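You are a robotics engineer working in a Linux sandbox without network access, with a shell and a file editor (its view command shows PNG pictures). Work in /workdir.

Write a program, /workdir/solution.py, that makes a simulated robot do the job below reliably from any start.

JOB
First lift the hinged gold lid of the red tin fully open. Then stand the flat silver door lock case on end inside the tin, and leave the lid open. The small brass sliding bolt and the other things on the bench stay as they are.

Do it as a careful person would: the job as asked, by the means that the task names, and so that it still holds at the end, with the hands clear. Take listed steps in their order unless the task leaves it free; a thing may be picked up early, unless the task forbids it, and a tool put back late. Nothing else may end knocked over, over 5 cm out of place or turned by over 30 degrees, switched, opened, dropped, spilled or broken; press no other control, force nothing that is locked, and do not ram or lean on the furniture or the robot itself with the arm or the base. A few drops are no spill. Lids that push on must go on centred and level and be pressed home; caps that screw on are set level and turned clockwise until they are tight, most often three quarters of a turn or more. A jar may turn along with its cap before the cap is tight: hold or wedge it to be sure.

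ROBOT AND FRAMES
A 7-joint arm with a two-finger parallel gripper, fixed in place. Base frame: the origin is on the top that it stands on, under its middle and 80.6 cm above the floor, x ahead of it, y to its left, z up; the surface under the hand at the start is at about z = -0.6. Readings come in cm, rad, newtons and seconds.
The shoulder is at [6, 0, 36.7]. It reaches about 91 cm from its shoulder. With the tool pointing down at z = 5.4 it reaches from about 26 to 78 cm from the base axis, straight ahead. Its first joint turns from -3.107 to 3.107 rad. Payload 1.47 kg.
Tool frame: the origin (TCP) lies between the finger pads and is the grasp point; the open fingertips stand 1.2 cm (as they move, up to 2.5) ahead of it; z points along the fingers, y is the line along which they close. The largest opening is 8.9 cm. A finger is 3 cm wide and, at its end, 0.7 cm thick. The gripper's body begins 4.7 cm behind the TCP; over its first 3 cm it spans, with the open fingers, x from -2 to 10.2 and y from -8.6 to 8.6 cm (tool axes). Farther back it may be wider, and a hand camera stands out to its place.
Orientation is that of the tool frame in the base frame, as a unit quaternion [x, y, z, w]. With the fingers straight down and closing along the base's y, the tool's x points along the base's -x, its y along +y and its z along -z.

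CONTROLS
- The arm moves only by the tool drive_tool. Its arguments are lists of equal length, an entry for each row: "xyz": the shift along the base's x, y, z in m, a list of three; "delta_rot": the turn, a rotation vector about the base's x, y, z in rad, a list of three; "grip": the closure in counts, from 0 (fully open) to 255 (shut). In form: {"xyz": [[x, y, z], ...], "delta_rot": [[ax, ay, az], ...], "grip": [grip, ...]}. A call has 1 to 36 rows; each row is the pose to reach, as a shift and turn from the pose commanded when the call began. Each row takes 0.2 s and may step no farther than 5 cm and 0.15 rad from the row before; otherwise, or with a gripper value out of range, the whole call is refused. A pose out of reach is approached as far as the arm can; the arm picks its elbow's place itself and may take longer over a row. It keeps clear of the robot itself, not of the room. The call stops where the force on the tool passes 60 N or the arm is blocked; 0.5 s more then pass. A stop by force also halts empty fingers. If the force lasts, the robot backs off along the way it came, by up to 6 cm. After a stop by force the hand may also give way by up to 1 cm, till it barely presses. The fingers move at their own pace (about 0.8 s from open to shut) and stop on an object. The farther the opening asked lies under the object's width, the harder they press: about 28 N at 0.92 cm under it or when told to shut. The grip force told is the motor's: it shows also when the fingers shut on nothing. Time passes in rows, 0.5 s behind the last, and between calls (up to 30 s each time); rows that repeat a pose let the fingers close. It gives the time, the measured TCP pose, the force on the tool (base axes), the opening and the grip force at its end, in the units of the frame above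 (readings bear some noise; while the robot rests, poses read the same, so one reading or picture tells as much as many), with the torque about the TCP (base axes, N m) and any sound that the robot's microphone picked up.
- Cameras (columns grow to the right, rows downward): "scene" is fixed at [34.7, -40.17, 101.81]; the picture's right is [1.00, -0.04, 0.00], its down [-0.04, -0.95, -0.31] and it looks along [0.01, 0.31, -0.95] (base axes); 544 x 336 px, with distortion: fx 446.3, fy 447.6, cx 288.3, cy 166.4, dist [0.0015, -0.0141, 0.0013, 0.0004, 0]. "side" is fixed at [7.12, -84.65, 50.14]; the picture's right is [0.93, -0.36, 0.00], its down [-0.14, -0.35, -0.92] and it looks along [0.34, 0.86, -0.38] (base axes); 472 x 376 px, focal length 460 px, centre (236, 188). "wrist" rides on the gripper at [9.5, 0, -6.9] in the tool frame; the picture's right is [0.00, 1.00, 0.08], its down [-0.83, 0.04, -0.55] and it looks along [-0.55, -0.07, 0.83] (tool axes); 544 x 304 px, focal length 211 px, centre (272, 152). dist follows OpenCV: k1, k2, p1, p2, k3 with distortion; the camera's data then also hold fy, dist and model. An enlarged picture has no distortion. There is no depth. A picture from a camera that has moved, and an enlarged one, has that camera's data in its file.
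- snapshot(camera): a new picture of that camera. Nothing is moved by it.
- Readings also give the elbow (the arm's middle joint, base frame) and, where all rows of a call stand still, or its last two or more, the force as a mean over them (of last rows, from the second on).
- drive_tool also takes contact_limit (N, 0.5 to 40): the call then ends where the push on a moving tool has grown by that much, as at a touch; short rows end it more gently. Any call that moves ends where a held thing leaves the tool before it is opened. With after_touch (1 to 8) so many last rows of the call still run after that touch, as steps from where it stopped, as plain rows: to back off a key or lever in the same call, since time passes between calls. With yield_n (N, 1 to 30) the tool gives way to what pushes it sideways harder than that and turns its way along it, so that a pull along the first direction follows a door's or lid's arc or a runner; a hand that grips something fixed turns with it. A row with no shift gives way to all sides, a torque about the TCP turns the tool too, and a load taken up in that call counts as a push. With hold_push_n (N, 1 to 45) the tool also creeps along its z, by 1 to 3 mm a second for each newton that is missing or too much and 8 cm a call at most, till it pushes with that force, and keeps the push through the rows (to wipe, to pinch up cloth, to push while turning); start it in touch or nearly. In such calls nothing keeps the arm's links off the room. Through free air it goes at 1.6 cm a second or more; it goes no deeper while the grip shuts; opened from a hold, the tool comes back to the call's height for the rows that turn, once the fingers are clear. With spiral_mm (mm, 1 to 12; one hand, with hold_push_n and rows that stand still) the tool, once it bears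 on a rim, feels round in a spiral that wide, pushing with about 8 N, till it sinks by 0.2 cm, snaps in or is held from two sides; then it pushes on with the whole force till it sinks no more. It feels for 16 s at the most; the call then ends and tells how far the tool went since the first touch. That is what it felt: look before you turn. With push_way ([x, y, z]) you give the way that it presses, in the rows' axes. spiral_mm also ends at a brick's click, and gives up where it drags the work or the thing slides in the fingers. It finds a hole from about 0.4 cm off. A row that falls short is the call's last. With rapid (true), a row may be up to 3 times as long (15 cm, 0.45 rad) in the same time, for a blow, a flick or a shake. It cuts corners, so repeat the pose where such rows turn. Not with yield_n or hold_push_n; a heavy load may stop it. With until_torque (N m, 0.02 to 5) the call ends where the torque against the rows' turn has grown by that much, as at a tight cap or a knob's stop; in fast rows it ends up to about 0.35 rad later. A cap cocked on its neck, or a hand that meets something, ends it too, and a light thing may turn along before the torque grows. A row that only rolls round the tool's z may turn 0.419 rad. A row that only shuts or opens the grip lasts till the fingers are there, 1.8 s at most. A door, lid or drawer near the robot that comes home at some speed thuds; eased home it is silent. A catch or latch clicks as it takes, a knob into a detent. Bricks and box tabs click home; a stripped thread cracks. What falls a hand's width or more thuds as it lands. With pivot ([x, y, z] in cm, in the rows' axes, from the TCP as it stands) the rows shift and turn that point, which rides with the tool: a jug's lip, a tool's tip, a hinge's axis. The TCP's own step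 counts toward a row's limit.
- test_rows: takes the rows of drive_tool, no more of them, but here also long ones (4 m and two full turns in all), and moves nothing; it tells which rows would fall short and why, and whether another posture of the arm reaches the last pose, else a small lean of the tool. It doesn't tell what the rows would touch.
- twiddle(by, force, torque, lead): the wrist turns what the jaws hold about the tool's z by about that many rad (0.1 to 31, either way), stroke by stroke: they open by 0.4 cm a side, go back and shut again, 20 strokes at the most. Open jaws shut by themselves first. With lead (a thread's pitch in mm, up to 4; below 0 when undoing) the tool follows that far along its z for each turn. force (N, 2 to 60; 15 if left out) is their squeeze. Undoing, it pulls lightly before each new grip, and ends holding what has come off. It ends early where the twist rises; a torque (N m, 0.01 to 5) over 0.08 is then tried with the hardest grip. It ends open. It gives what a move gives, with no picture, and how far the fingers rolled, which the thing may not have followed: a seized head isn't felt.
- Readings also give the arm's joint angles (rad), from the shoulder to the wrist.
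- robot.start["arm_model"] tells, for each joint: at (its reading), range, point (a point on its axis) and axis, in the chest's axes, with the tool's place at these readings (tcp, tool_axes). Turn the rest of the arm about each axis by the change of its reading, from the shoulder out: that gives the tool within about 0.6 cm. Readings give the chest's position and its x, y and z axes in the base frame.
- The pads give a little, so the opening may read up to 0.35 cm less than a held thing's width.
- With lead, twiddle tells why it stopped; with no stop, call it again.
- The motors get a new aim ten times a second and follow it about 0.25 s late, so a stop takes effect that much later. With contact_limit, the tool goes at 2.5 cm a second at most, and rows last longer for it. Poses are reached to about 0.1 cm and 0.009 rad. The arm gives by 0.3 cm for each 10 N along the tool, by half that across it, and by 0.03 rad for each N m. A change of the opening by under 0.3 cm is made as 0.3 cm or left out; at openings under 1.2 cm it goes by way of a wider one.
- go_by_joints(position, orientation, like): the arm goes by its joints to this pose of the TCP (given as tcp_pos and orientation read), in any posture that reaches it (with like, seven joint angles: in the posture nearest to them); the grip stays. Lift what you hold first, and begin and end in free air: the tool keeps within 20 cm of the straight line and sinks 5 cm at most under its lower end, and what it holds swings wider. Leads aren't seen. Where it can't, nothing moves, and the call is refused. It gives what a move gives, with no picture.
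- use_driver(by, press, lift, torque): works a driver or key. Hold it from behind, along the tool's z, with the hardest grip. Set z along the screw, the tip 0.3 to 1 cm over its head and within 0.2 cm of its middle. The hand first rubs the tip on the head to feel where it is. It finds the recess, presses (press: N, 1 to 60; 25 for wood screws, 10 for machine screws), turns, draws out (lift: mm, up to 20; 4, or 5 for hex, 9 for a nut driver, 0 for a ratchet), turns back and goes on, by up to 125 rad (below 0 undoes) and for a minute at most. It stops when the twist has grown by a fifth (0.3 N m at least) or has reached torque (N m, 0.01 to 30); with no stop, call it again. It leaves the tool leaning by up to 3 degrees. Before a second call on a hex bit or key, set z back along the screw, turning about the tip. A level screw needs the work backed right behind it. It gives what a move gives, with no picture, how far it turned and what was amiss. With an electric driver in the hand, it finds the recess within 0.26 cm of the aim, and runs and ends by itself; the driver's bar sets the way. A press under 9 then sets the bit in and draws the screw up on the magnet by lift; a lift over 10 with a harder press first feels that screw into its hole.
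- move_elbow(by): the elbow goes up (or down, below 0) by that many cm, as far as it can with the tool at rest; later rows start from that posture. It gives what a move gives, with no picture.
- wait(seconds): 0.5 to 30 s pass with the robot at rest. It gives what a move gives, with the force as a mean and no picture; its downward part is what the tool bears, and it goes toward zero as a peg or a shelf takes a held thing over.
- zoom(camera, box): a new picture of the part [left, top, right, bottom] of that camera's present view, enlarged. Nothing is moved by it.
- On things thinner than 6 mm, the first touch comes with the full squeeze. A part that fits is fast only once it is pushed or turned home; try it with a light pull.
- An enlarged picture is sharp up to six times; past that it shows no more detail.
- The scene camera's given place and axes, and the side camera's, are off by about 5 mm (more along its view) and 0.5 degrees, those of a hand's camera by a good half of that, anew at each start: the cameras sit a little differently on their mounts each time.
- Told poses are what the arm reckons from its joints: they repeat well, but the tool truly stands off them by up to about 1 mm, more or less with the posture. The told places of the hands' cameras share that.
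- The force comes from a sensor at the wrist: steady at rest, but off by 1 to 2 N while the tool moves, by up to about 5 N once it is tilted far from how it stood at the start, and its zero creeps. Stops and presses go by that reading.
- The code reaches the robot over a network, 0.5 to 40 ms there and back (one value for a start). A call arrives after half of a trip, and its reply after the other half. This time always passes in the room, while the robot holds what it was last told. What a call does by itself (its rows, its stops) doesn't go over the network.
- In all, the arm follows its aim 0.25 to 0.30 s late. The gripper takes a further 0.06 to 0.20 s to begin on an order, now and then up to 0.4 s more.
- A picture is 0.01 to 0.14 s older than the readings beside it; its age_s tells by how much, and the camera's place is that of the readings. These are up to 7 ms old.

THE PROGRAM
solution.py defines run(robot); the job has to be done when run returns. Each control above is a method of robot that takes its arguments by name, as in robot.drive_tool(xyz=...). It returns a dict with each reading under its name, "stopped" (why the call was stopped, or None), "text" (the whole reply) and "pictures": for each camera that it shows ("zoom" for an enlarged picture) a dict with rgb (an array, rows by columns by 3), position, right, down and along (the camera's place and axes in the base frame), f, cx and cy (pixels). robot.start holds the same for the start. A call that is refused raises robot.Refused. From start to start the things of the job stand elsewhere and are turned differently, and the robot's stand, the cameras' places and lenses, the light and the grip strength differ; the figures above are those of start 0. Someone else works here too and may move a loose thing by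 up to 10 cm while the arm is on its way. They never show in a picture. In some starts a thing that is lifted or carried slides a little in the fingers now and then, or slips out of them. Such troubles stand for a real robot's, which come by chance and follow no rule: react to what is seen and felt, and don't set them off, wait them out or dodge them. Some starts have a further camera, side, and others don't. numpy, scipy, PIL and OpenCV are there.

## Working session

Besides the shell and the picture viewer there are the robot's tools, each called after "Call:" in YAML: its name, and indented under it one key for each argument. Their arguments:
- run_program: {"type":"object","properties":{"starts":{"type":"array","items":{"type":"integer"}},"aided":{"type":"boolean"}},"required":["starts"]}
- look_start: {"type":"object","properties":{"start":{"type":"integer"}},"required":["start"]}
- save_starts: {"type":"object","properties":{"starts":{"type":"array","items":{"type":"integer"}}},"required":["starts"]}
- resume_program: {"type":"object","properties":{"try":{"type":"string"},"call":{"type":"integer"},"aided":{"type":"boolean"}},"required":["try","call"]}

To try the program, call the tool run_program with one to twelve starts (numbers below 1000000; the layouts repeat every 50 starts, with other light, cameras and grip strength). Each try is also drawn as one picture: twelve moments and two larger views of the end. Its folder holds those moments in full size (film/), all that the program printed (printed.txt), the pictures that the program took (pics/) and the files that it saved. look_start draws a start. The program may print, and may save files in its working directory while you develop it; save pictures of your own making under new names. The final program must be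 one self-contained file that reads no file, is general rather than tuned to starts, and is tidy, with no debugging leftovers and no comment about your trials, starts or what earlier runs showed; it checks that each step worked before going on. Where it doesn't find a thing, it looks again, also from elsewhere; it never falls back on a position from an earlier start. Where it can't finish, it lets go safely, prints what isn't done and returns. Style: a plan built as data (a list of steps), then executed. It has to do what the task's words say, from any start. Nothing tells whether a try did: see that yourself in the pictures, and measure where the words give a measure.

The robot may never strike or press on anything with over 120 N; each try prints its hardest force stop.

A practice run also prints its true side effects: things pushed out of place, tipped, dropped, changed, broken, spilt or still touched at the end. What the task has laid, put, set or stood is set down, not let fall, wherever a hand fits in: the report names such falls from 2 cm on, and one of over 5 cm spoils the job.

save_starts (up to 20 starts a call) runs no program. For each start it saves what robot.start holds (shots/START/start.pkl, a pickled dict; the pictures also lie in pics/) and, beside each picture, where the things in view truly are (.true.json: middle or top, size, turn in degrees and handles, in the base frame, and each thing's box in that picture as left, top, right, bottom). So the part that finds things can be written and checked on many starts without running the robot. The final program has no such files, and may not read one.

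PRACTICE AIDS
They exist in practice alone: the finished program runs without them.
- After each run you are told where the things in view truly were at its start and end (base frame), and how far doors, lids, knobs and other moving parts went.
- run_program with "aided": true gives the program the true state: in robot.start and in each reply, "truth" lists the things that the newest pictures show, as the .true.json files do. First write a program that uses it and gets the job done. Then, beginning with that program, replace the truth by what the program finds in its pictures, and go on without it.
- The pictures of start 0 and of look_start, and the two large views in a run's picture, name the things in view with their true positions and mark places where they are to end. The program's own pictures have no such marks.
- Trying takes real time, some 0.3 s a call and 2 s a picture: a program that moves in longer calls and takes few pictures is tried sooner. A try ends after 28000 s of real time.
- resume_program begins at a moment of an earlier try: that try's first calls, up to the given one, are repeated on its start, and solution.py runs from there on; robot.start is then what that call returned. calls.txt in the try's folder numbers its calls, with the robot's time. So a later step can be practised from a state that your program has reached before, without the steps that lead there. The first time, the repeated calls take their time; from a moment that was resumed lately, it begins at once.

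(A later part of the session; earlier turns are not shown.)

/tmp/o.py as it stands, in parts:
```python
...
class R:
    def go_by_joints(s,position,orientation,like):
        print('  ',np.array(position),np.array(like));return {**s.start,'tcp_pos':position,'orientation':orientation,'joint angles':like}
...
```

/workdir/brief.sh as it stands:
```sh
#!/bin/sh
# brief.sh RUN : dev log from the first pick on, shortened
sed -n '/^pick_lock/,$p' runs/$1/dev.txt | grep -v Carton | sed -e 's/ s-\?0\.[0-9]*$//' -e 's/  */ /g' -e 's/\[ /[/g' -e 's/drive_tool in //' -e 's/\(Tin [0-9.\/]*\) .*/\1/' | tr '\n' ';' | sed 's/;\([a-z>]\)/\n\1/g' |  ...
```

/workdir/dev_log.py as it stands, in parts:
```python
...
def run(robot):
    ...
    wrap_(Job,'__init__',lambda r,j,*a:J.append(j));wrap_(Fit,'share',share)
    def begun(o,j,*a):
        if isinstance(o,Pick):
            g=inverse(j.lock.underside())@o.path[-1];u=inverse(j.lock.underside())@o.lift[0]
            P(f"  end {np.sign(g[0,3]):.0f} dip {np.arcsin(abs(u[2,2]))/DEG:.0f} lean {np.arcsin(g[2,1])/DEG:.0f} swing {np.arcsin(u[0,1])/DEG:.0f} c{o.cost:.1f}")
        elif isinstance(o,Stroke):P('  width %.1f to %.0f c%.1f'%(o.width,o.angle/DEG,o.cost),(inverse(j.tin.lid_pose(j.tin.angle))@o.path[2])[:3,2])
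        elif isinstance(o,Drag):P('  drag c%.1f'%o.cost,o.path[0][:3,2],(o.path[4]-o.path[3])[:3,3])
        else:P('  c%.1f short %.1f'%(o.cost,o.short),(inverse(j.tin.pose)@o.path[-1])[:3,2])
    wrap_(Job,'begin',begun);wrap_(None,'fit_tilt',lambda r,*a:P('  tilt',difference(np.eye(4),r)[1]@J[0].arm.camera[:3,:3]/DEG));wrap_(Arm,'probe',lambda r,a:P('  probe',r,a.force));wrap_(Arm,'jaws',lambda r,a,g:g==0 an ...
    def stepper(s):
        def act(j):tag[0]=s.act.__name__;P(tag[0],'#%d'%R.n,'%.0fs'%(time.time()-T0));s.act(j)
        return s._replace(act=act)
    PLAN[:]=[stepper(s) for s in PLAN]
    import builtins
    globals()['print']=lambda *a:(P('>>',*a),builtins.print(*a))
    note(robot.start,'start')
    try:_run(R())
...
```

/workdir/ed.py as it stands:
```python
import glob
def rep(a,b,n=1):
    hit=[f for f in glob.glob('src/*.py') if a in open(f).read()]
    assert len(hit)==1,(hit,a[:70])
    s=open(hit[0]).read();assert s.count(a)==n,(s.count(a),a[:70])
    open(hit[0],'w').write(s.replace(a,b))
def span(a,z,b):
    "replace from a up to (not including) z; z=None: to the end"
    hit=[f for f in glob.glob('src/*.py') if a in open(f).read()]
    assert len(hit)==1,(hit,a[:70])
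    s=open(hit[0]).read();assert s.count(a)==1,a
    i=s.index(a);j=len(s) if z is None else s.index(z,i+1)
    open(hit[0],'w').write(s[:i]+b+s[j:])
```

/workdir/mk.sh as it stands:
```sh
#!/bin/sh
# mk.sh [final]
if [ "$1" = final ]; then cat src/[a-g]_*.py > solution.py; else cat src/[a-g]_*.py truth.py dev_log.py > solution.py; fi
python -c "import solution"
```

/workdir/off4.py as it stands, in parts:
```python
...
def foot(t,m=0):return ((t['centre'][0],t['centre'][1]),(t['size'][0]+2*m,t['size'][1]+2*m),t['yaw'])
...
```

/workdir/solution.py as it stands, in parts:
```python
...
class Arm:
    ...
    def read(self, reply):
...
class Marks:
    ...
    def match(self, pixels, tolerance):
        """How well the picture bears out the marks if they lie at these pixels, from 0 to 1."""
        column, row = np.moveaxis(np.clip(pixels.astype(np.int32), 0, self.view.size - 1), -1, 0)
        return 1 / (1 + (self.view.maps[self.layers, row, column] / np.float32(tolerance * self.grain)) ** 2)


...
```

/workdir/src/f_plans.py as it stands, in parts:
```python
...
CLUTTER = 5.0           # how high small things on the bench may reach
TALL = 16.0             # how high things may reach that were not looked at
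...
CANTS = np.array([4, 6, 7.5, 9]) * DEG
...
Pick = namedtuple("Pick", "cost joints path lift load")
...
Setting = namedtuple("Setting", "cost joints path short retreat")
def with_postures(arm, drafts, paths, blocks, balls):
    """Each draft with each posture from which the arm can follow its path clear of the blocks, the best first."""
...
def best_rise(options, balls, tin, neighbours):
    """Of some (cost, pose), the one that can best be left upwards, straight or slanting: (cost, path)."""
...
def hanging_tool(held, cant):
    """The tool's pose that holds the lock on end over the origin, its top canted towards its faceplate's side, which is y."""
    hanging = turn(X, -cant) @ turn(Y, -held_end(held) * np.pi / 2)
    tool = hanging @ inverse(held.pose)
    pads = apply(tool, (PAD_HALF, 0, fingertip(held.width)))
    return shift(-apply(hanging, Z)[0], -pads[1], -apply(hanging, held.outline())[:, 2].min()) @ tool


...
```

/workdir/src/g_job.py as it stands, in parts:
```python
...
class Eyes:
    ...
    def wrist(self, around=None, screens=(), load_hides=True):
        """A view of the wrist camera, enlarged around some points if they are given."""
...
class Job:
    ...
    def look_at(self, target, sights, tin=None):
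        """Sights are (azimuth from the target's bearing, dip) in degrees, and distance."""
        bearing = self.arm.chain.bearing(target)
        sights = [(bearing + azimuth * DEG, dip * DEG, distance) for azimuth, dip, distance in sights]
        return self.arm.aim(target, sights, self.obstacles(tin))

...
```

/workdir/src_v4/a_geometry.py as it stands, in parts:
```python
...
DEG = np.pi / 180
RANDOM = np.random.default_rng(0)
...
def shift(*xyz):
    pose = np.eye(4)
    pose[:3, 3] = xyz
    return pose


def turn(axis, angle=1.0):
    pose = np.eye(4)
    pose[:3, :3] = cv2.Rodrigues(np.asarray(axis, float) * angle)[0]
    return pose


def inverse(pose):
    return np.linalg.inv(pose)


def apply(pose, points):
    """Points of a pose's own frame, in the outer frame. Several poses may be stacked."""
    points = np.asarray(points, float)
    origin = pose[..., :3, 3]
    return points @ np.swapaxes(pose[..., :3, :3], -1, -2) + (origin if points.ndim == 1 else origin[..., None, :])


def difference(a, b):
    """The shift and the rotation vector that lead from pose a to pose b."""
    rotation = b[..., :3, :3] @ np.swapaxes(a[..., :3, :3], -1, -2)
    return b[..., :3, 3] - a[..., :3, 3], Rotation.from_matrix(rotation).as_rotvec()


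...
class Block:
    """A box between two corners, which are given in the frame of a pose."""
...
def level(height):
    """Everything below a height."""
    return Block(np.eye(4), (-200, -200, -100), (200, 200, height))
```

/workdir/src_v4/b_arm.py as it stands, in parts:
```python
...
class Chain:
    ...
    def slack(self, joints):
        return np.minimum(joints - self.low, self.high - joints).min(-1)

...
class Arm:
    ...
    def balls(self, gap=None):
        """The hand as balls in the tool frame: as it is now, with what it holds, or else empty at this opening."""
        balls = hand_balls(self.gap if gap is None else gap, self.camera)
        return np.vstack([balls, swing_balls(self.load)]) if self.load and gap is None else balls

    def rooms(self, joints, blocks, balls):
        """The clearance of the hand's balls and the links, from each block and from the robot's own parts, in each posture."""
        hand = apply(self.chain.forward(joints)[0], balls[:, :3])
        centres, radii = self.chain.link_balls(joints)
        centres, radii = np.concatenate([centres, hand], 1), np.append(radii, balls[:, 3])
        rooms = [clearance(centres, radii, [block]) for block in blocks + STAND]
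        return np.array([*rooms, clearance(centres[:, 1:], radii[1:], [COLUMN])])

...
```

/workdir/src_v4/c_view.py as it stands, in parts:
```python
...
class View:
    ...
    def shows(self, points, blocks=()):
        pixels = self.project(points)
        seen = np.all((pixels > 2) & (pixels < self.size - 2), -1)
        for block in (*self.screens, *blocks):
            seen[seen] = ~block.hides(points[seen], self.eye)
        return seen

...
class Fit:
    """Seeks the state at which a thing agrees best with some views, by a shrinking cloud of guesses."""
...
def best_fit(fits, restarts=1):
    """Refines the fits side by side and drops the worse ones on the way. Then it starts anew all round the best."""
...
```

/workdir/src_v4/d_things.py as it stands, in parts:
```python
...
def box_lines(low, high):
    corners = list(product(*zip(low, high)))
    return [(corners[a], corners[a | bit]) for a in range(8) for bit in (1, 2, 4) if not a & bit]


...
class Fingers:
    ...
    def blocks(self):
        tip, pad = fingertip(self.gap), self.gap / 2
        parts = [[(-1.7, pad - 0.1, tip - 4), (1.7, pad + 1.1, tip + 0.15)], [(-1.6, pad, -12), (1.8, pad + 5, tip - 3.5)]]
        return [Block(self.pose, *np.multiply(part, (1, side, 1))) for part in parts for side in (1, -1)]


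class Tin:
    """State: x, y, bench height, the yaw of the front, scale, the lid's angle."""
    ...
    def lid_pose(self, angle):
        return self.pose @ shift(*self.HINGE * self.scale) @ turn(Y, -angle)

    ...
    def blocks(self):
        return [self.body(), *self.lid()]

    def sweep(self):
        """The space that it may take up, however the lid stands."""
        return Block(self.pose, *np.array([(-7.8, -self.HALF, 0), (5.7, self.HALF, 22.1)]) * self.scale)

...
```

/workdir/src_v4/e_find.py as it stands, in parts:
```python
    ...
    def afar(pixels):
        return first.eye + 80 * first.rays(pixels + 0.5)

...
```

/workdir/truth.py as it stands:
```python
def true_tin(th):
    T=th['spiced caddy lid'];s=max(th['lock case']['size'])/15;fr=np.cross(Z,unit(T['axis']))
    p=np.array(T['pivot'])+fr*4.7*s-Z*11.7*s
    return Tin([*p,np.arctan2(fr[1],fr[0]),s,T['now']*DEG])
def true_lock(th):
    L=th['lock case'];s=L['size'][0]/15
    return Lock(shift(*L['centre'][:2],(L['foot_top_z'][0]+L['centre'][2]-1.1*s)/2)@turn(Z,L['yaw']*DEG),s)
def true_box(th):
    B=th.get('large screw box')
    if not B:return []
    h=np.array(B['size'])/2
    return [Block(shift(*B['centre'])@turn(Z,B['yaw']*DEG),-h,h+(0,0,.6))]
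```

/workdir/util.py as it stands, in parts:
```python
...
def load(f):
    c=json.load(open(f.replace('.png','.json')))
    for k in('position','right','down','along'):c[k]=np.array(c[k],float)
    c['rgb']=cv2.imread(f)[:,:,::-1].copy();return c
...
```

Call:
run_program:
  starts: [15,27]
  aided: true

```text
start 15: the program ran to its end; ended at 337 s after 209 calls; force stops 0; side effects: none; picture: runs/032_start15/film.png
truly, at the start (base frame, cm): spiced caddy lid middle [22.1, -57.4, 12.6], turned to -0.0 degrees (shut 0.0, open 105.0); lock case middle [52.4, -48.8, 0.9], turned -46.0 degrees; pencil gauge middle [41.4, -20.7, 1.7], turned -121.0 degrees; gauge fence middle [39.9, -23.2, 1.8], slid to 0.0 (shut 0.0, open 7.8); bevel tongue middle [37.2, -4.6, 1.8], turned to 0.0 degrees (shut 0.0, open 90.0); strap hinge middle [46.2, -17.7, -0.1], turned -66.0 degrees; grinding disc middle [58.2, -34.7, 9.3], turned -36.0 degrees; steel butt hinge leaf middle [47.6, -11.2, -0.1], turned to -0.0 degrees (shut 0.0, open 175.0); sliding bevel middle [37.2, -4.8, 0.6], turned -88.0 degrees; red clamp jaw middle [28.9, -7.2, 0.8], slid to -3.64 (shut -3.6, open 11.4); sliding clamp middle [31.0, -31.8, 0.8], turned -86.0 degrees; strap hinge leaf middle [49.2, -24.2, -0.1], turned to -0.0 degrees (shut 0.0, open 175.0); steel butt hinge middle [49.8, -7.9, -0.1], turned -124.0 degrees; brass butt hinge leaf middle [46.0, -2.8, -0.1], turned to -0.0 degrees (shut 0.0, open 175.0); blue clamp jaw middle [32.0, -30.1, 0.8], slid to -3.64 (shut -3.6, open 11.4); masking film roll middle [66.5, -11.6, 6.5], turned -69.0 degrees
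truly, at the end (base frame, cm): spiced caddy lid middle [16.4, -52.8, 17.1], turned to 105.0 degrees (shut 0.0, open 105.0); lock case middle [21.7, -56.2, 6.7], turned -79.0 degrees; lock latch middle [22.7, -60.1, 5.3], slid to -0.0 (shut 0.0, open 1.2); spiced tea caddy middle [21.8, -56.7, 5.9], turned 54.0 degrees; bolt knob middle [37.6, -41.0, 1.0], slid to -0.0 (shut 0.0, open 2.9); barrel bolt middle [37.6, -41.5, 0.6], turned -85.0 degrees; digital caliper middle [20.9, -37.1, 0.3], turned -81.0 degrees; door spindle middle [49.4, -59.1, 0.1], turned -13.0 degrees; door spindle middle [49.9, -53.6, 0.1], turned -46.0 degrees; caliper jaw middle [21.2, -30.8, 0.5], slid to -0.0 (shut 0.0, open 11.0); blue clamp jaw middle [32.0, -30.1, 0.8], slid to -3.64 (shut -3.6, open 11.4)
truly, parts that move: spiced caddy lid turns from 0 (shut) to 105 (open) degrees: -0 at the start, -0 to 105 on the way, 105 at the end; gauge fence slides from 0 (shut) to 78 (open) mm: 0 at the start, 0 to 0 on the way, 0 at the end; bevel tongue turns from 0 (shut) to 90 (open) degrees: 0 at the start, 0 to 0 on the way, 0 at the end; steel butt hinge leaf turns from 0 (shut) to 175 (open) degrees: -0 at the start, -0 to -0 on the way, -0 at the end; red clamp jaw slides from -36 (shut) to 114 (open) mm: -36.4 at the start, -36.4 to -36.4 on the way, -36.4 at the end; strap hinge leaf turns from 0 (shut) to 175 (open) degrees: -0 at the start, -0 to -0 on the way, -0 at the end; brass butt hinge leaf turns from 0 (shut) to 175 (open) degrees: -0 at the start, -0 to -0 on the way, -0 at the end; blue clamp jaw slides from -36 (shut) to 114 (open) mm: -36.4 at the start, -36.4 to -36.4 on the way, -36.4 at the end
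droop 91
droop 85
Done: the lid is open and the lock case stands in the tin.

start 27: the program ran to its end; ended at 326 s after 230 calls; force stops 0; side effects: none; picture: runs/032_start27/film.png
truly, at the start (base frame, cm): spiced caddy lid middle [74.5, -41.6, 13.2], turned to 17.7 degrees (shut 0.0, open 105.0); lock case middle [84.0, -19.5, 0.2], turned -7.0 degrees
truly, at the end (base frame, cm): spiced caddy lid middle [78.4, -36.6, 16.2], turned to 104.7 degrees (shut 0.0, open 105.0); lock case middle [73.2, -41.3, 6.6], turned 59.0 degrees; inside of the spiced caddy top [74.3, -41.8, -0.7], turned -39.0 degrees; lock latch middle [74.8, -38.1, 4.6], slid to 0.18 (shut 0.0, open 1.2); spiced tea caddy middle [74.3, -41.8, 5.1], turned -39.0 degrees; bolt knob middle [67.1, -22.3, 0.4], slid to -0.0 (shut 0.0, open 3.1); barrel bolt middle [67.6, -22.6, 0.0], turned -36.0 degrees; door spindle middle [84.2, -24.9, -0.6], turned -4.0 degrees; door spindle middle [87.6, -28.6, -0.6], turned 24.0 degrees; digital caliper middle [49.3, -29.2, -0.4], turned -41.0 degrees; blue clamp jaw middle [55.5, -18.0, 0.1], slid to -3.62 (shut -3.6, open 11.4); caliper jaw middle [45.5, -24.2, -0.2], slid to -0.0 (shut 0.0, open 11.0); sliding clamp middle [55.8, -20.0, 0.1], turned -46.0 degrees; grinding disc middle [79.6, -5.6, 7.7], turned 15.0 degrees; large screw box middle [81.7, -6.2, 3.2], turned -7.0 degrees; gauge fence middle [55.8, -6.7, 1.2], slid to 0.0 (shut 0.0, open 8.4)
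truly, parts that move: spiced caddy lid turns from 0 (shut) to 105 (open) degrees: 17.7 at the start, 17.6 to 105 on the way, 104.7 at the end; top leg of the rule turns from 0 (shut) to 180 (open) degrees: 0 at the start, 0 to 0 on the way, 0 at the end; caliper jaw slides from 0 (shut) to 110 (open) mm: -0 at the start, -0 to -0 on the way, -0 at the end; red clamp jaw slides from -36 (shut) to 114 (open) mm: -36.2 at the start, -36.2 to -36.2 on the way, -36.2 at the end; blue clamp jaw slides from -36 (shut) to 114 (open) mm: -36.2 at the start, -36.2 to -36.2 on the way, -36.2 at the end; gauge fence slides from 0 (shut) to 84 (open) mm: 0 at the start, 0 to 0 on the way, 0 at the end; bolt knob slides from 0 (shut) to 31 (open) mm: -0 at the start, -0 to -0 on the way, -0 at the end; lock latch slides from 0 (shut) to 12 (open) mm: -0 at the start, -0 to 5.9 on the way, 1.8 at the end
Could not pick up the lock case: the lock case does not sit in the fingers as it should
droop 93
Done: the lid is open and the lock case stands in the tin.
```

```bash
cd /workdir && ./brief.sh 032_start15 1300; ./brief.sh 032_start27 1300
```

```text
pick_lock #85 123s; end -1 dip 45 lean -8 swing 4 c6.4; [16] Lock 0.47/82 [0.03 -0. -0.11 0. -0. 0.01] err [-0.11 0.06 0.18]; [17] Lock 0.47/82 [0.05 0.01 -0.2 0. -0. 0. ] err [-0.09 0.05 0.09]; stop#98 row 19: TOUCH [48.88, -45.54, 2.73] [-0.2, -1.0, -0.5] [0.02, -0.11, 0.12]; stop#99 row 3: TOUCH [48.88, -45.48, 2.72] [-0.3, -0.3, 0.4] [0.03, -0.07, 0.09]; left 0.36 [-0.3 -0.3 0.4]; [18] Lock 0.47/78 [0.03 0.03 -0.26 -0. -0. 0.01] err [-0.09 0.09 0.03]; gap 5.64; [19] Lock 0.45/66 [0.01 -0. 0.53 -0.01 -0.79 0.01] err [0.01 -0.02 -0.29]; gap 5.64; [20] Lock 0.45/29 [-0.97 0.05 1.45 0.01 -1.59 -0. ] err [-0.11 0.01 0.24]
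>> droop 91; stop#117 row 3: TOUCH [48.54, -45.68, 15.71] [-1.0, -1.0, -3.3] [0.02, -0.18, 0.14]; stop#118 row 3: TOUCH [48.52, -45.66, 15.7] [-0.8, -1.3, -2.8] [0.06, -0.19, 0.14]; left 2.89 [-0.8 -1.3 -2.8]
find_lock #123 226s; [21] Lock 0.47/82 [53.46 -49.88 -0.18 5.56 1.07] err [-0.04 0.12 0.1 ]; [22] Lock 0.43/157 [53.41 -49.88 -0.07 5.57 1.07] err [-0.09 0.12 0.21]
pick_lock #136 241s; end -1 dip 45 lean -4 swing 2 c5.8; [23] Lock 0.48/82 [0.05 -0.08 -0.19 0. -0. -0. ] err [-0.1 0.03 0.02]; [24] Lock 0.47/81 [0.03 -0.07 -0.18 0. -0. 0. ] err [-0.1 0.05 0.03]; stop#149 row 18: TOUCH [49.9, -46.89, 2.51] [-0.7, 0.0, 0.1] [-0.01, -0.1, 0.05]; stop#150 row 4: TOUCH [49.82, -46.92, 2.48] [-1.1, 0.0, 0.4] [-0.01, -0.15, 0.08]; left 0.45 [-1.1 0. 0.4]; [25] Lock 0.46/78 [0.04 -0.06 -0.21 0. -0. 0. ] err [-0.1 0.05 -0.01]; gap 5.64; [26] Lock 0.46/68 [0.2 0.05 0.32 -0. -0.84 0. ] err [-0.05 0. 0.05]; gap 5.64; [27] Lock 0.48/41 [-0.15 -0.04 0.85 0. -1.48 -0.01] err [0.09 -0.03 -0.31]
>> droop 85
stand_lock #163 297s; c3.3 short 0.0 [-0.28 -0.59 -0.76]; [28] Lock 0.54/39 [-0.18 -0. 0.98 -0.01 -1.46 -0. ] err [-0.1 -0.06 -0.4 ]; [29] Tin 0.46/54; [30] Tin 0.59/35; stop#178 row 19: TOUCH [21.94, -56.94, 14.98] [0.0, -0.2, -3.2] [-0.04, -0.03, -0.03]; stop#179 row 3: TOUCH [22.02, -57.05, 14.96] [0.1, -0.6, -3.2] [-0.01, -0.03, -0.05]; left 0.42 [0.1 -0.6 -3.2]
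find_tin #184 358s; [32] Tin 0.52/238
find_lock #197 373s; [34] Lock 0.46/96 [-1.76 2.05 -1.28 -0.22 -0.3 -0.22] err [-0.07 0.06 0. ]
>> Done: the lid is open and the lock case stands in the tin.
end #209 387s;

pick_lock #84 118s; end -1 dip 50 lean -14 swing 10 c11.3; [16] Lock 0.47/83 [0.1 0.1 -0.35 0. -0. 0. ] err [-0.1 0.02 -0.19]; [17] Lock 0.49/83 [0.14 0.13 -0.39 0. -0. -0. ] err [-0.06 0.04 -0.24]; stop#97 row 18: TOUCH [79.15, -19.54, 2.35] [0.7, 0.5, 0.4] [-0.06, 0.06, -0.04]; stop#98 row 4: TOUCH [79.11, -19.5, 2.33] [0.4, 0.8, 0.5] [-0.05, 0.04, -0.04]; left 0.43 [0.4 0.8 0.5]; [18] Lock 0.48/84 [0.15 0.13 -0.32 -0. 0. 0. ] err [-0.04 0.04 -0.16]; gap 5.51; [19] Lock 0.55/60 [0.13 -0.01 0.6 -0.01 -1. -0. ] err [0.06 -0. -0.13]; stop#108 row 9: the arm was blocked; the commanded pose is now the measured one [72.75, -16.51, 2.94] [-2.7, -2.2, -10.0] [-0.14, -0.05, -0.37]; stop#109 row 1: the held thing left the tool; the commanded pose is now the measured one [74.7, -17.51, 7.82] [1.0, 0.9, -0.3] [-0.1, 0.11, -0.06]; gap 0.0
>> Could not pick up the lock case: the lock case does not sit in the fingers as it should
find_tin #112 180s; [22] Tin 0.54/252
find_lock #125 198s; [23] Lock 0.47/76 [79.29 -17.17 -0.73 0.07 1.05] err [-0.11 -0.07 0.22]; [24] Lock 0.46/146 [79.29 -17.17 -0.67 6.35 1.05] err [-0.11 -0.07 0.28]
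pick_lock #137 213s; end -1 dip 45 lean -4 swing 0 c9.0; [25] Lock 0.47/80 [-0. 0.04 -0.23 -0. -0. 0. ] err [-0.12 -0.03 0.05]; [26] Lock 0.46/80 [-0.04 0.02 -0.22 -0. -0. 0. ] err [-0.16 -0.06 0.06]; left 0.24 [-0.2 0.9 2.9]; [27] Lock 0.44/77 [0. 0.06 -0.25 0. -0. 0.01] err [-0.12 -0.01 0.03]; gap 5.51; [28] Lock 0.39/64 [0.42 0.04 0.18 -0.01 -0.8 -0. ] err [-0. -0.1 -0.03]; gap 5.51; [29] Lock 0.57/24 [-0.01 -0.04 0.56 -0. -1.62 0.01] err [0.4 -0.02 -0.28]
>> droop 93
stand_lock #163 271s; c1.9 short 0.0 [-0.04 0.74 -0.67]; [30] Lock 0.60/27 [-0.2 -0.04 0.59 0. -1.69 -0.01] err [-0.08 -0.01 -0.33]; c1.8 short 0.0 [-0.06 0.79 -0.61]; [31] Lock 0.48/29 [-0.05 -0.04 0.49 0.01 -1.57 -0. ] err [0.47 -0.29 -0.09]; c2.1 short 0.0 [-0.02 0.71 -0.7 ]; [32] Lock 0.61/24 [-0.04 -0.03 0.54 0.01 -1.63 -0. ] err [0.31 -0.22 -0.19]; c1.8 short 0.0 [-0.05 0.74 -0.67]; [33] Lock 0.61/24 [-0.07 -0.04 0.61 0.01 -1.62 0. ] err [0.3 -0.17 -0.23]; [34] Tin 0.46/64; [35] Tin 0.51/35; stop#199 row 11: TOUCH [72.58, -41.33, 14.43] [1.0, 0.5, -3.5] [-0.09, -0.04, -0.12]; stop#200 row 5: TOUCH [72.62, -41.35, 14.41] [1.1, 0.4, -2.6] [-0.11, -0.07, -0.13]; left 1.10 [1.1 0.4 -2.6]
find_tin #205 361s; [37] Tin 0.55/252
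find_lock #218 375s; [39] Lock 0.42/93 [1.67 -1.22 -0.51 -0.04 0.24 -0.03] err [0.06 -0.02 -0.1 ]
>> Done: the lid is open and the lock case stands in the tin.
end #230 392s;
```

```bash
cd /workdir && ./mk.sh final && python -m pyflakes solution.py; python -m pycodestyle --max-line-length=130 solution.py 2>&1 | head -5; awk 'length>120' solution.py | wc -l; awk 'length>130{print FILENAME":"FNR": "$0}' src/*.py | sed 's/  */ /g'; python - <<'EOF'
import re,collections
s=open('solution.py').read()
c=collections.Counter(re.findall(r'[A-Za-z_]\w*',re.sub(r'""".*?"""|#.*?\n|"[^"\n]*"','',s,flags=re.S)))
names=set(re.findall(r'def (\w+)',s))|set(re.findall(r'\b([A-Z_]{2,})\b',s))|set(re.findall(r'self\.(\w+)',s))|set(sum([re.findall(r'\w+',l.split('import')[1]) for l in s.split('\n') if re.match('(from|import) ',l)],[]))
print([n for n in names if c[n]==1])
EOF
```

```text
python3.13: No module named pycodestyle
40
src/b_arm.py:112: return (self.slack(joints) > margin) & (np.abs(joints[..., 2]) < 1.5 - 3 * margin) & (joints[..., 3] < 2.85 - 1.5 * margin)
src/b_arm.py:270: if self.read(self.robot.go_by_joints(position=pose[:3, 3].tolist(), orientation=orientation.tolist(), like=joints.tolist())):
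src/b_arm.py:286: for (rank, (azimuth, dip, distance)), roll, aside in product(enumerate(sights), rolls, (-0.6, 0.6) if self.load else (0,)):
src/d_things.py:98: edges = apply(self.pose, np.vstack([self.FOOT_AND_RIM, self.LABEL, *outline]) * self.scale), apply(lid_pose, self.LID_EDGES * self.scale)
src/e_find.py:128: builds = [partial(moved_lock, lock=Lock(mouth @ turn(Z, yaw * DEG) @ upright, tin.scale), pivot=mouth) for yaw in range(0, 360, 20)]
src/e_find.py:137: return best_fit(Fit(build, (0, 0, abs(roll) + 5 * abs(pitch), roll, pitch, 0), (0.5, 0.5, 0.5, 0.08, 0.06, 0.06), views, prior)
src/f_plans.py:159: (down_cost, down), (up_cost, up) = best_rise(entries, open_hand, tin, neighbours), best_rise(seats, laden, tin, neighbours)
src/g_job.py:139: sides = [[(side * azimuth, dip, distance) for azimuth, dip in ((60, 45), (45, 45), (25, 45), (45, 65))] for side in (1, -1)]
src/g_job.py:153: return self.tin is not None and self.tin.angle > Tin.FULLY_OPEN - (20 if self.arm.load else 1 + 1.5 * self.full_swings) * DEG
['INTER_CUBIC', 'BORDER_REPLICATE', 'force', 'numpy', 'run']
python3.13: No module named pyflakes
```

```bash
cd /workdir && cat > e43.py <<'EOF'
from ed import *
R=rep
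R('''        return (self.slack(joints) > margin) & (np.abs(joints[..., 2]) < 1.5 - 3 * margin) & (joints[..., 3] < 2.85 - 1.5 * margin)''',
'''        swivel, fold = np.abs(joints[..., 2]), joints[..., 3]
        return (self.slack(joints) > margin) & (swivel < 1.5 - 3 * margin) & (fold < 2.85 - 1.5 * margin)''')
R('''        orientation = Rotation.from_matrix(pose[:3, :3]).as_quat()
        if self.read(self.robot.go_by_joints(position=pose[:3, 3].tolist(), orientation=orientation.tolist(), like=joints.tolist())):''',
'''        position, orientation = pose[:3, 3].tolist(), Rotation.from_matrix(pose[:3, :3]).as_quat().tolist()
        if self.read(self.robot.go_by_joints(position=position, orientation=orientation, like=joints.tolist())):''')
R('''        goals, costs = [], []
        for (rank, (azimuth, dip, distance)), roll, aside in product(enumerate(sights), rolls, (-0.6, 0.6) if self.load else (0,)):''',
'''        goals, costs, asides = [], [], (-0.6, 0.6) if self.load else (0,)
        for (rank, (azimuth, dip, distance)), roll, aside in product(enumerate(sights), rolls, asides):''')
R('''        lid_pose = self.lid_pose(self.angle)
        edges = apply(self.pose, np.vstack([self.FOOT_AND_RIM, self.LABEL, *outline]) * self.scale), apply(lid_pose, self.LID_EDGES * self.scale)''',
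'''        body_edges, lid_pose = np.vstack([self.FOOT_AND_RIM, self.LABEL, *outline]), self.lid_pose(self.angle)
        edges = apply(self.pose, body_edges * self.scale), apply(lid_pose, self.LID_EDGES * self.scale)''')
R('''tin.scale), pivot=mouth) for yaw in range(0, 360, 20)]''','''tin.scale), pivot=mouth)
              for yaw in range(0, 360, 20)]''')
R('''    prior = np.zeros(6), np.array([3, 3, 1.5, 0.3, 0.3, 0.5])
    return best_fit(Fit(build, (0, 0, abs(roll) + 5 * abs(pitch), roll, pitch, 0), (0.5, 0.5, 0.5, 0.08, 0.06, 0.06), views, prior)''',
'''    spread, prior = (0.5, 0.5, 0.5, 0.08, 0.06, 0.06), (np.zeros(6), np.array([3, 3, 1.5, 0.3, 0.3, 0.5]))
    return best_fit(Fit(build, (0, 0, abs(roll) + 5 * abs(pitch), roll, pitch, 0), spread, views, prior)''')
R('''        (down_cost, down), (up_cost, up) = best_rise(entries, open_hand, tin, neighbours), best_rise(seats, laden, tin, neighbours)''',
'''        down_cost, down = best_rise(entries, open_hand, tin, neighbours)
        up_cost, up = best_rise(seats, laden, tin, neighbours)''')
R('''            drafts.append(Pick(2 * abs(dip - 45 * DEG) + down_cost + up_cost + settings[0].cost, None, down[::-1], up, held))''',
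'''            cost = 2 * abs(dip - 45 * DEG) + down_cost + up_cost + settings[0].cost
            drafts.append(Pick(cost, None, down[::-1], up, held))''')
R('''    return with_postures(arm, drafts, [[*draft.path, *draft.lift] for draft in drafts], blocks, open_hand[open_hand[:, 3] > 3.9])''',
'''    paths = [[*draft.path, *draft.lift] for draft in drafts]
    return with_postures(arm, drafts, paths, blocks, open_hand[open_hand[:, 3] > 3.9])''')
R('''    return with_postures(arm, drafts, [[*draft.path, *draft.retreat[:4]] for draft in drafts], blocks, balls[balls[:, 3] > 1])''',
'''    paths = [[*draft.path, *draft.retreat[:4]] for draft in drafts]
    return with_postures(arm, drafts, paths, blocks, balls[balls[:, 3] > 1])''')
R('''            sides = [[(side * azimuth, dip, distance) for azimuth, dip in ((60, 45), (45, 45), (25, 45), (45, 65))] for side in (1, -1)]
            views = [self.eyes.wrist(corners, self.neighbours) for sights in sides if self.look_at(middle, sights, guess)]''',
'''            sides = [[(side * azimuth, dip, distance) for azimuth, dip in ((60, 45), (45, 45), (25, 45), (45, 65))]
                     for side in (1, -1)]
            views = [self.eyes.wrist(corners, self.neighbours) for side in sides if self.look_at(middle, side, guess)]''')
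R('''        """A lid that stops short time and again is at its stop. While the hand is not free, less will do for the while."""
        return self.tin is not None and self.tin.angle > Tin.FULLY_OPEN - (20 if self.arm.load else 1 + 1.5 * self.full_swings) * DEG''',
'''        """A lid that stops short time and again is at its stop. Till the hand is free again, less will do."""
        allowed = (20 if self.arm.load else 1 + 1.5 * self.full_swings) * DEG
        return self.tin is not None and self.tin.angle > Tin.FULLY_OPEN - allowed''')
R('''        self.force = np.array(reply.get("mean force", reply["contact_force"]))
''','')
R('''    spokes = product(np.arange(-60, 61, 15) * DEG, np.multiply((4.5, 8, 11.5), load.scale), (-load.width / 2, load.width / 2))
    return np.array([(reach * np.sin(angle) - 0.8, y, reach * np.cos(angle) + 1.4, 1.0) for angle, reach, y in spokes])''',
'''    angles, reaches = np.arange(-60, 61, 15) * DEG, np.multiply((4.5, 8, 11.5), load.scale)
    return np.array([(reach * np.sin(angle) - 0.8, side * load.width, reach * np.cos(angle) + 1.4, 1.0)
                     for angle, reach, side in product(angles, reaches, (-0.5, 0.5))])''')
R('''"""The hand as balls in the tool frame: as it is now, with what it holds, or else empty at this opening."""''','''"""The hand as balls in the tool frame: as it is now, with its load, or else empty at this opening."""''')
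R('''"""The clearance of the hand's balls and the links, from each block and from the robot's own parts, in each posture."""''','''"""The clearance of the balls and the links from each block and from the robot itself, in each posture."""''')
R('''"""Postures that lead clear of the blocks to the goal. From tight ends the clearance has to climb by so many cm a rad."""''','''"""Postures that lead past the blocks to the goal. From tight ends the clearance climbs by so many cm a rad."""''')
R('''        ways = direct + RANDOM.random((len(sizes), 1, 1)) ** 0.5 * to_line + bows @ RANDOM.normal(0, sizes, (len(sizes), 3, 7))''',
'''        ways = direct + RANDOM.random((len(sizes), 1, 1)) ** 0.5 * to_line
        ways += bows @ RANDOM.normal(0, sizes, (len(sizes), 3, 7))''')
R('''                ways = ways[np.all(self.rooms((1 - rest) * ways[:, leg] + rest * ways[:, leg + 1], blocks, balls) > needed, 0)]''',
'''                joints = (1 - rest) * ways[:, leg] + rest * ways[:, leg + 1]
                ways = ways[np.all(self.rooms(joints, blocks, balls) > needed, 0)]''')
EOF
python e43.py; sed -i 's/,a\.force))/))/g' dev_log.py; awk 'length>120{print FILENAME":"FNR": "$0}' src/*.py
```

```text
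src/c_view.py:168:     nearby = [Fit(best.build, RANDOM.normal(best.state, best.spread), best.spread, best.views, best.prior) for _ in range(12)]
src/d_things.py:44:         parts = [[(-1.7, pad - 0.1, tip - 4), (1.7, pad + 1.1, tip + 0.15)], [(-1.6, pad, -12), (1.8, pad + 5, tip - 3.5)]]
src/d_things.py:73:         return Block(self.pose, *np.array([(-self.HALF, -self.HALF, 0), (self.HALF, self.HALF, self.HEIGHT)]) * self.scale)
src/d_things.py:110:     KEYHOLE = pieces(ring(-1.72, -0.7, 0, 0.5, 6), [(-2.1, -0.55, 0), (-3.3, -0.55, 0), (-3.3, -0.85, 0), (-2.1, -0.85, 0)])
src/d_things.py:112:     CASE = pieces(*[(a, b) for a, b in box_lines(*BODY) if a[1] < 0], *box_lines(*PLATE), *box_lines(*LATCH), length=0.8)
src/e_find.py:20:     """The turn in the tool frame that brings two views into line which were taken from one place, rolled differently."""
src/e_find.py:29:     corners = cv2.goodFeaturesToTrack(greys[0], 150, 0.003, 6, mask=cv2.erode(shared.astype(np.uint8), np.ones((15, 15))))
src/e_find.py:50:     guesses = [(*place[:2], bench, yaw * DEG, scale, angle * DEG) for yaw in range(0, 360, 30) for angle in (10, 55, 100)]
src/f_plans.py:31:     return [drafts[index[best]]._replace(cost=costs[best], joints=joints[best]) for best in order if np.isfinite(costs[best])]
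src/f_plans.py:60:         grips.append((pad_grip(by_sides, slant, tab_root, tab_width), tab_width, tab_width + 1.6, 1.0 + 0.5 * corner_on))
src/f_plans.py:61:         grips.append((pad_grip(by_faces, slant, tab_root, tab_thickness), tab_thickness, 1.9, 0.5 + 0.5 * corner_on + slant ** 4))
src/f_plans.py:126:     rises = np.array([[shift(*np.multiply(slant, max(height - 2, 0)) + height * Z) for height in heights] for slant in slants])
src/f_plans.py:154:             entries.append((8 * abs(lean), frame @ shift(0, -lean, 0) @ foot @ turn(X, -lean) @ inverse(foot) @ grip @ deeper))
src/f_plans.py:188:     """The tool's pose that holds the lock on end over the origin, its top canted towards its faceplate's side, which is y."""
src/f_plans.py:215:     tools = np.concatenate([np.array([floor @ shift(*nudge) for nudge in nudges]) @ hanging_tool(held, cant) for cant in CANTS])
src/f_plans.py:228:         cost = np.where(room > 0.1, 6 * np.maximum(0.5 - room, 0), np.inf) + np.abs(nudges) @ (0.3, 0, 5) + 25 * np.abs(leans)
src/f_plans.py:240:         drafts.append(Setting(cost[best] + shortened + (skew / 13) ** 2, None, path, nudges[best, 2], retreats[shortened]))
src/g_job.py:85:         unseen = [level(self.bench + (CLUTTER if self.arm.load else TALL))] + ([] if self.tin_is_seen else [tin.sweep()])
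src/g_job.py:173:             self.tin = Tin((*tin.state[:5], min(tin.angle + np.linalg.norm(difference(grasp, arm.pose)[1]), Tin.FULLY_OPEN)))
src/g_job.py:248:         """Draw the lock a little over the bench: back to its first place if it was moved, else away from what hinders."""
src/g_job.py:371:         """Lay a held lock down where it was picked up. If it hangs down and touches early, lay it over about its foot."""
```

```bash
cd /workdir && cat > e44.py <<'EOF'
from ed import *
R=rep
R('best.views, best.prior) for _ in range(12)]','best.views, best.prior)\n              for _ in range(12)]')
R('tip + 0.15)], [(-1.6,','tip + 0.15)],\n                 [(-1.6,')
R('''        return Block(self.pose, *np.array([(-self.HALF, -self.HALF, 0), (self.HALF, self.HALF, self.HEIGHT)]) * self.scale)''','''        return Block(self.pose, *self.BODY * self.scale)''')
R('''    HINGE = np.array([-4.7, 0, 11.7])
''','''    BODY = np.array([(-HALF, -HALF, 0), (HALF, HALF, HEIGHT)])
    HINGE = np.array([-4.7, 0, 11.7])
''')
R('0.5, 6), [(-2.1,','0.5, 6),\n                     [(-2.1,')
R('if a[1] < 0], *box_lines(*PLATE),','if a[1] < 0],\n                  *box_lines(*PLATE),')
R('"""The turn in the tool frame that brings two views into line which were taken from one place, rolled differently."""','"""The turn in the tool frame that brings into line two views from one place, which are rolled differently."""')
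R('''    shared = first.shows(afar(grid)) & second.shows(afar(grid))
''','''    shared = (first.shows(afar(grid)) & second.shows(afar(grid))).astype(np.uint8)
''')
R('cv2.erode(shared.astype(np.uint8), ','cv2.erode(shared, ')
R('scale, angle * DEG) for yaw in range(0, 360, 30)','scale, angle * DEG)\n               for yaw in range(0, 360, 30)')
R('joints=joints[best]) for best in order','joints=joints[best])\n            for best in order')
R('''        corner_on = abs(np.sin(2 * slant))
''','''        cost = 0.5 + 0.5 * abs(np.sin(2 * slant))
''')
R('1.0 + 0.5 * corner_on))','cost + 0.5))');R('0.5 + 0.5 * corner_on + slant ** 4))','cost + slant ** 4))')
R('for height in heights] for slant in slants])','for height in heights]\n                      for slant in slants])')
R('''            entries.append((8 * abs(lean), frame @ shift(0, -lean, 0) @ foot @ turn(X, -lean) @ inverse(foot) @ grip @ deeper))''',
'''            leaning = shift(0, -lean, 0) @ foot @ turn(X, -lean) @ inverse(foot)
            entries.append((8 * abs(lean), frame @ leaning @ grip @ deeper))''')
R("its top canted towards its faceplate's side, which is y.","its faceplate facing y and canted that way.")
R('@ hanging_tool(held, cant) for cant in CANTS])','@ hanging_tool(held, cant)\n                            for cant in CANTS])')
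R('''np.inf) + np.abs(nudges) @ (0.3, 0, 5) + 25''','''np.inf)
        cost += np.abs(nudges) @ (0.3, 0, 5) + 25''')
R('''        drafts.append(Setting(cost[best] + shortened + (skew / 13) ** 2, None,''','''        total = cost[best] + shortened + (skew / 13) ** 2
        drafts.append(Setting(total, None,''')
R('''        unseen = [level(self.bench + (CLUTTER if self.arm.load else TALL))] + ([] if self.tin_is_seen else [tin.sweep()])
        return tin.blocks() + self.neighbours + unseen''','''        blocks = [*tin.blocks(), *self.neighbours, level(self.bench + (CLUTTER if self.arm.load else TALL))]
        return blocks if self.tin_is_seen else [*blocks, tin.sweep()]''')
R('''            self.tin = Tin((*tin.state[:5], min(tin.angle + np.linalg.norm(difference(grasp, arm.pose)[1]), Tin.FULLY_OPEN)))''',
'''            swung = np.linalg.norm(difference(grasp, arm.pose)[1])
            self.tin = Tin((*tin.state[:5], min(tin.angle + swung, Tin.FULLY_OPEN)))''')
R('Draw the lock a little over the bench: back to its first place if it was moved, else away from what hinders.','Draw the lock a little along: back to its first place if it was moved, else away from what hinders.')
R('Lay a held lock down where it was picked up. If it hangs down and touches early, lay it over about its foot.','Lay a held lock down where it was picked up. If it droops and touches early, lay it over about its foot.')
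EOF
python e44.py; awk 'length>120{print FILENAME":"FNR": "$0}' src/*.py; ./mk.sh
```

```text
(no output)
```

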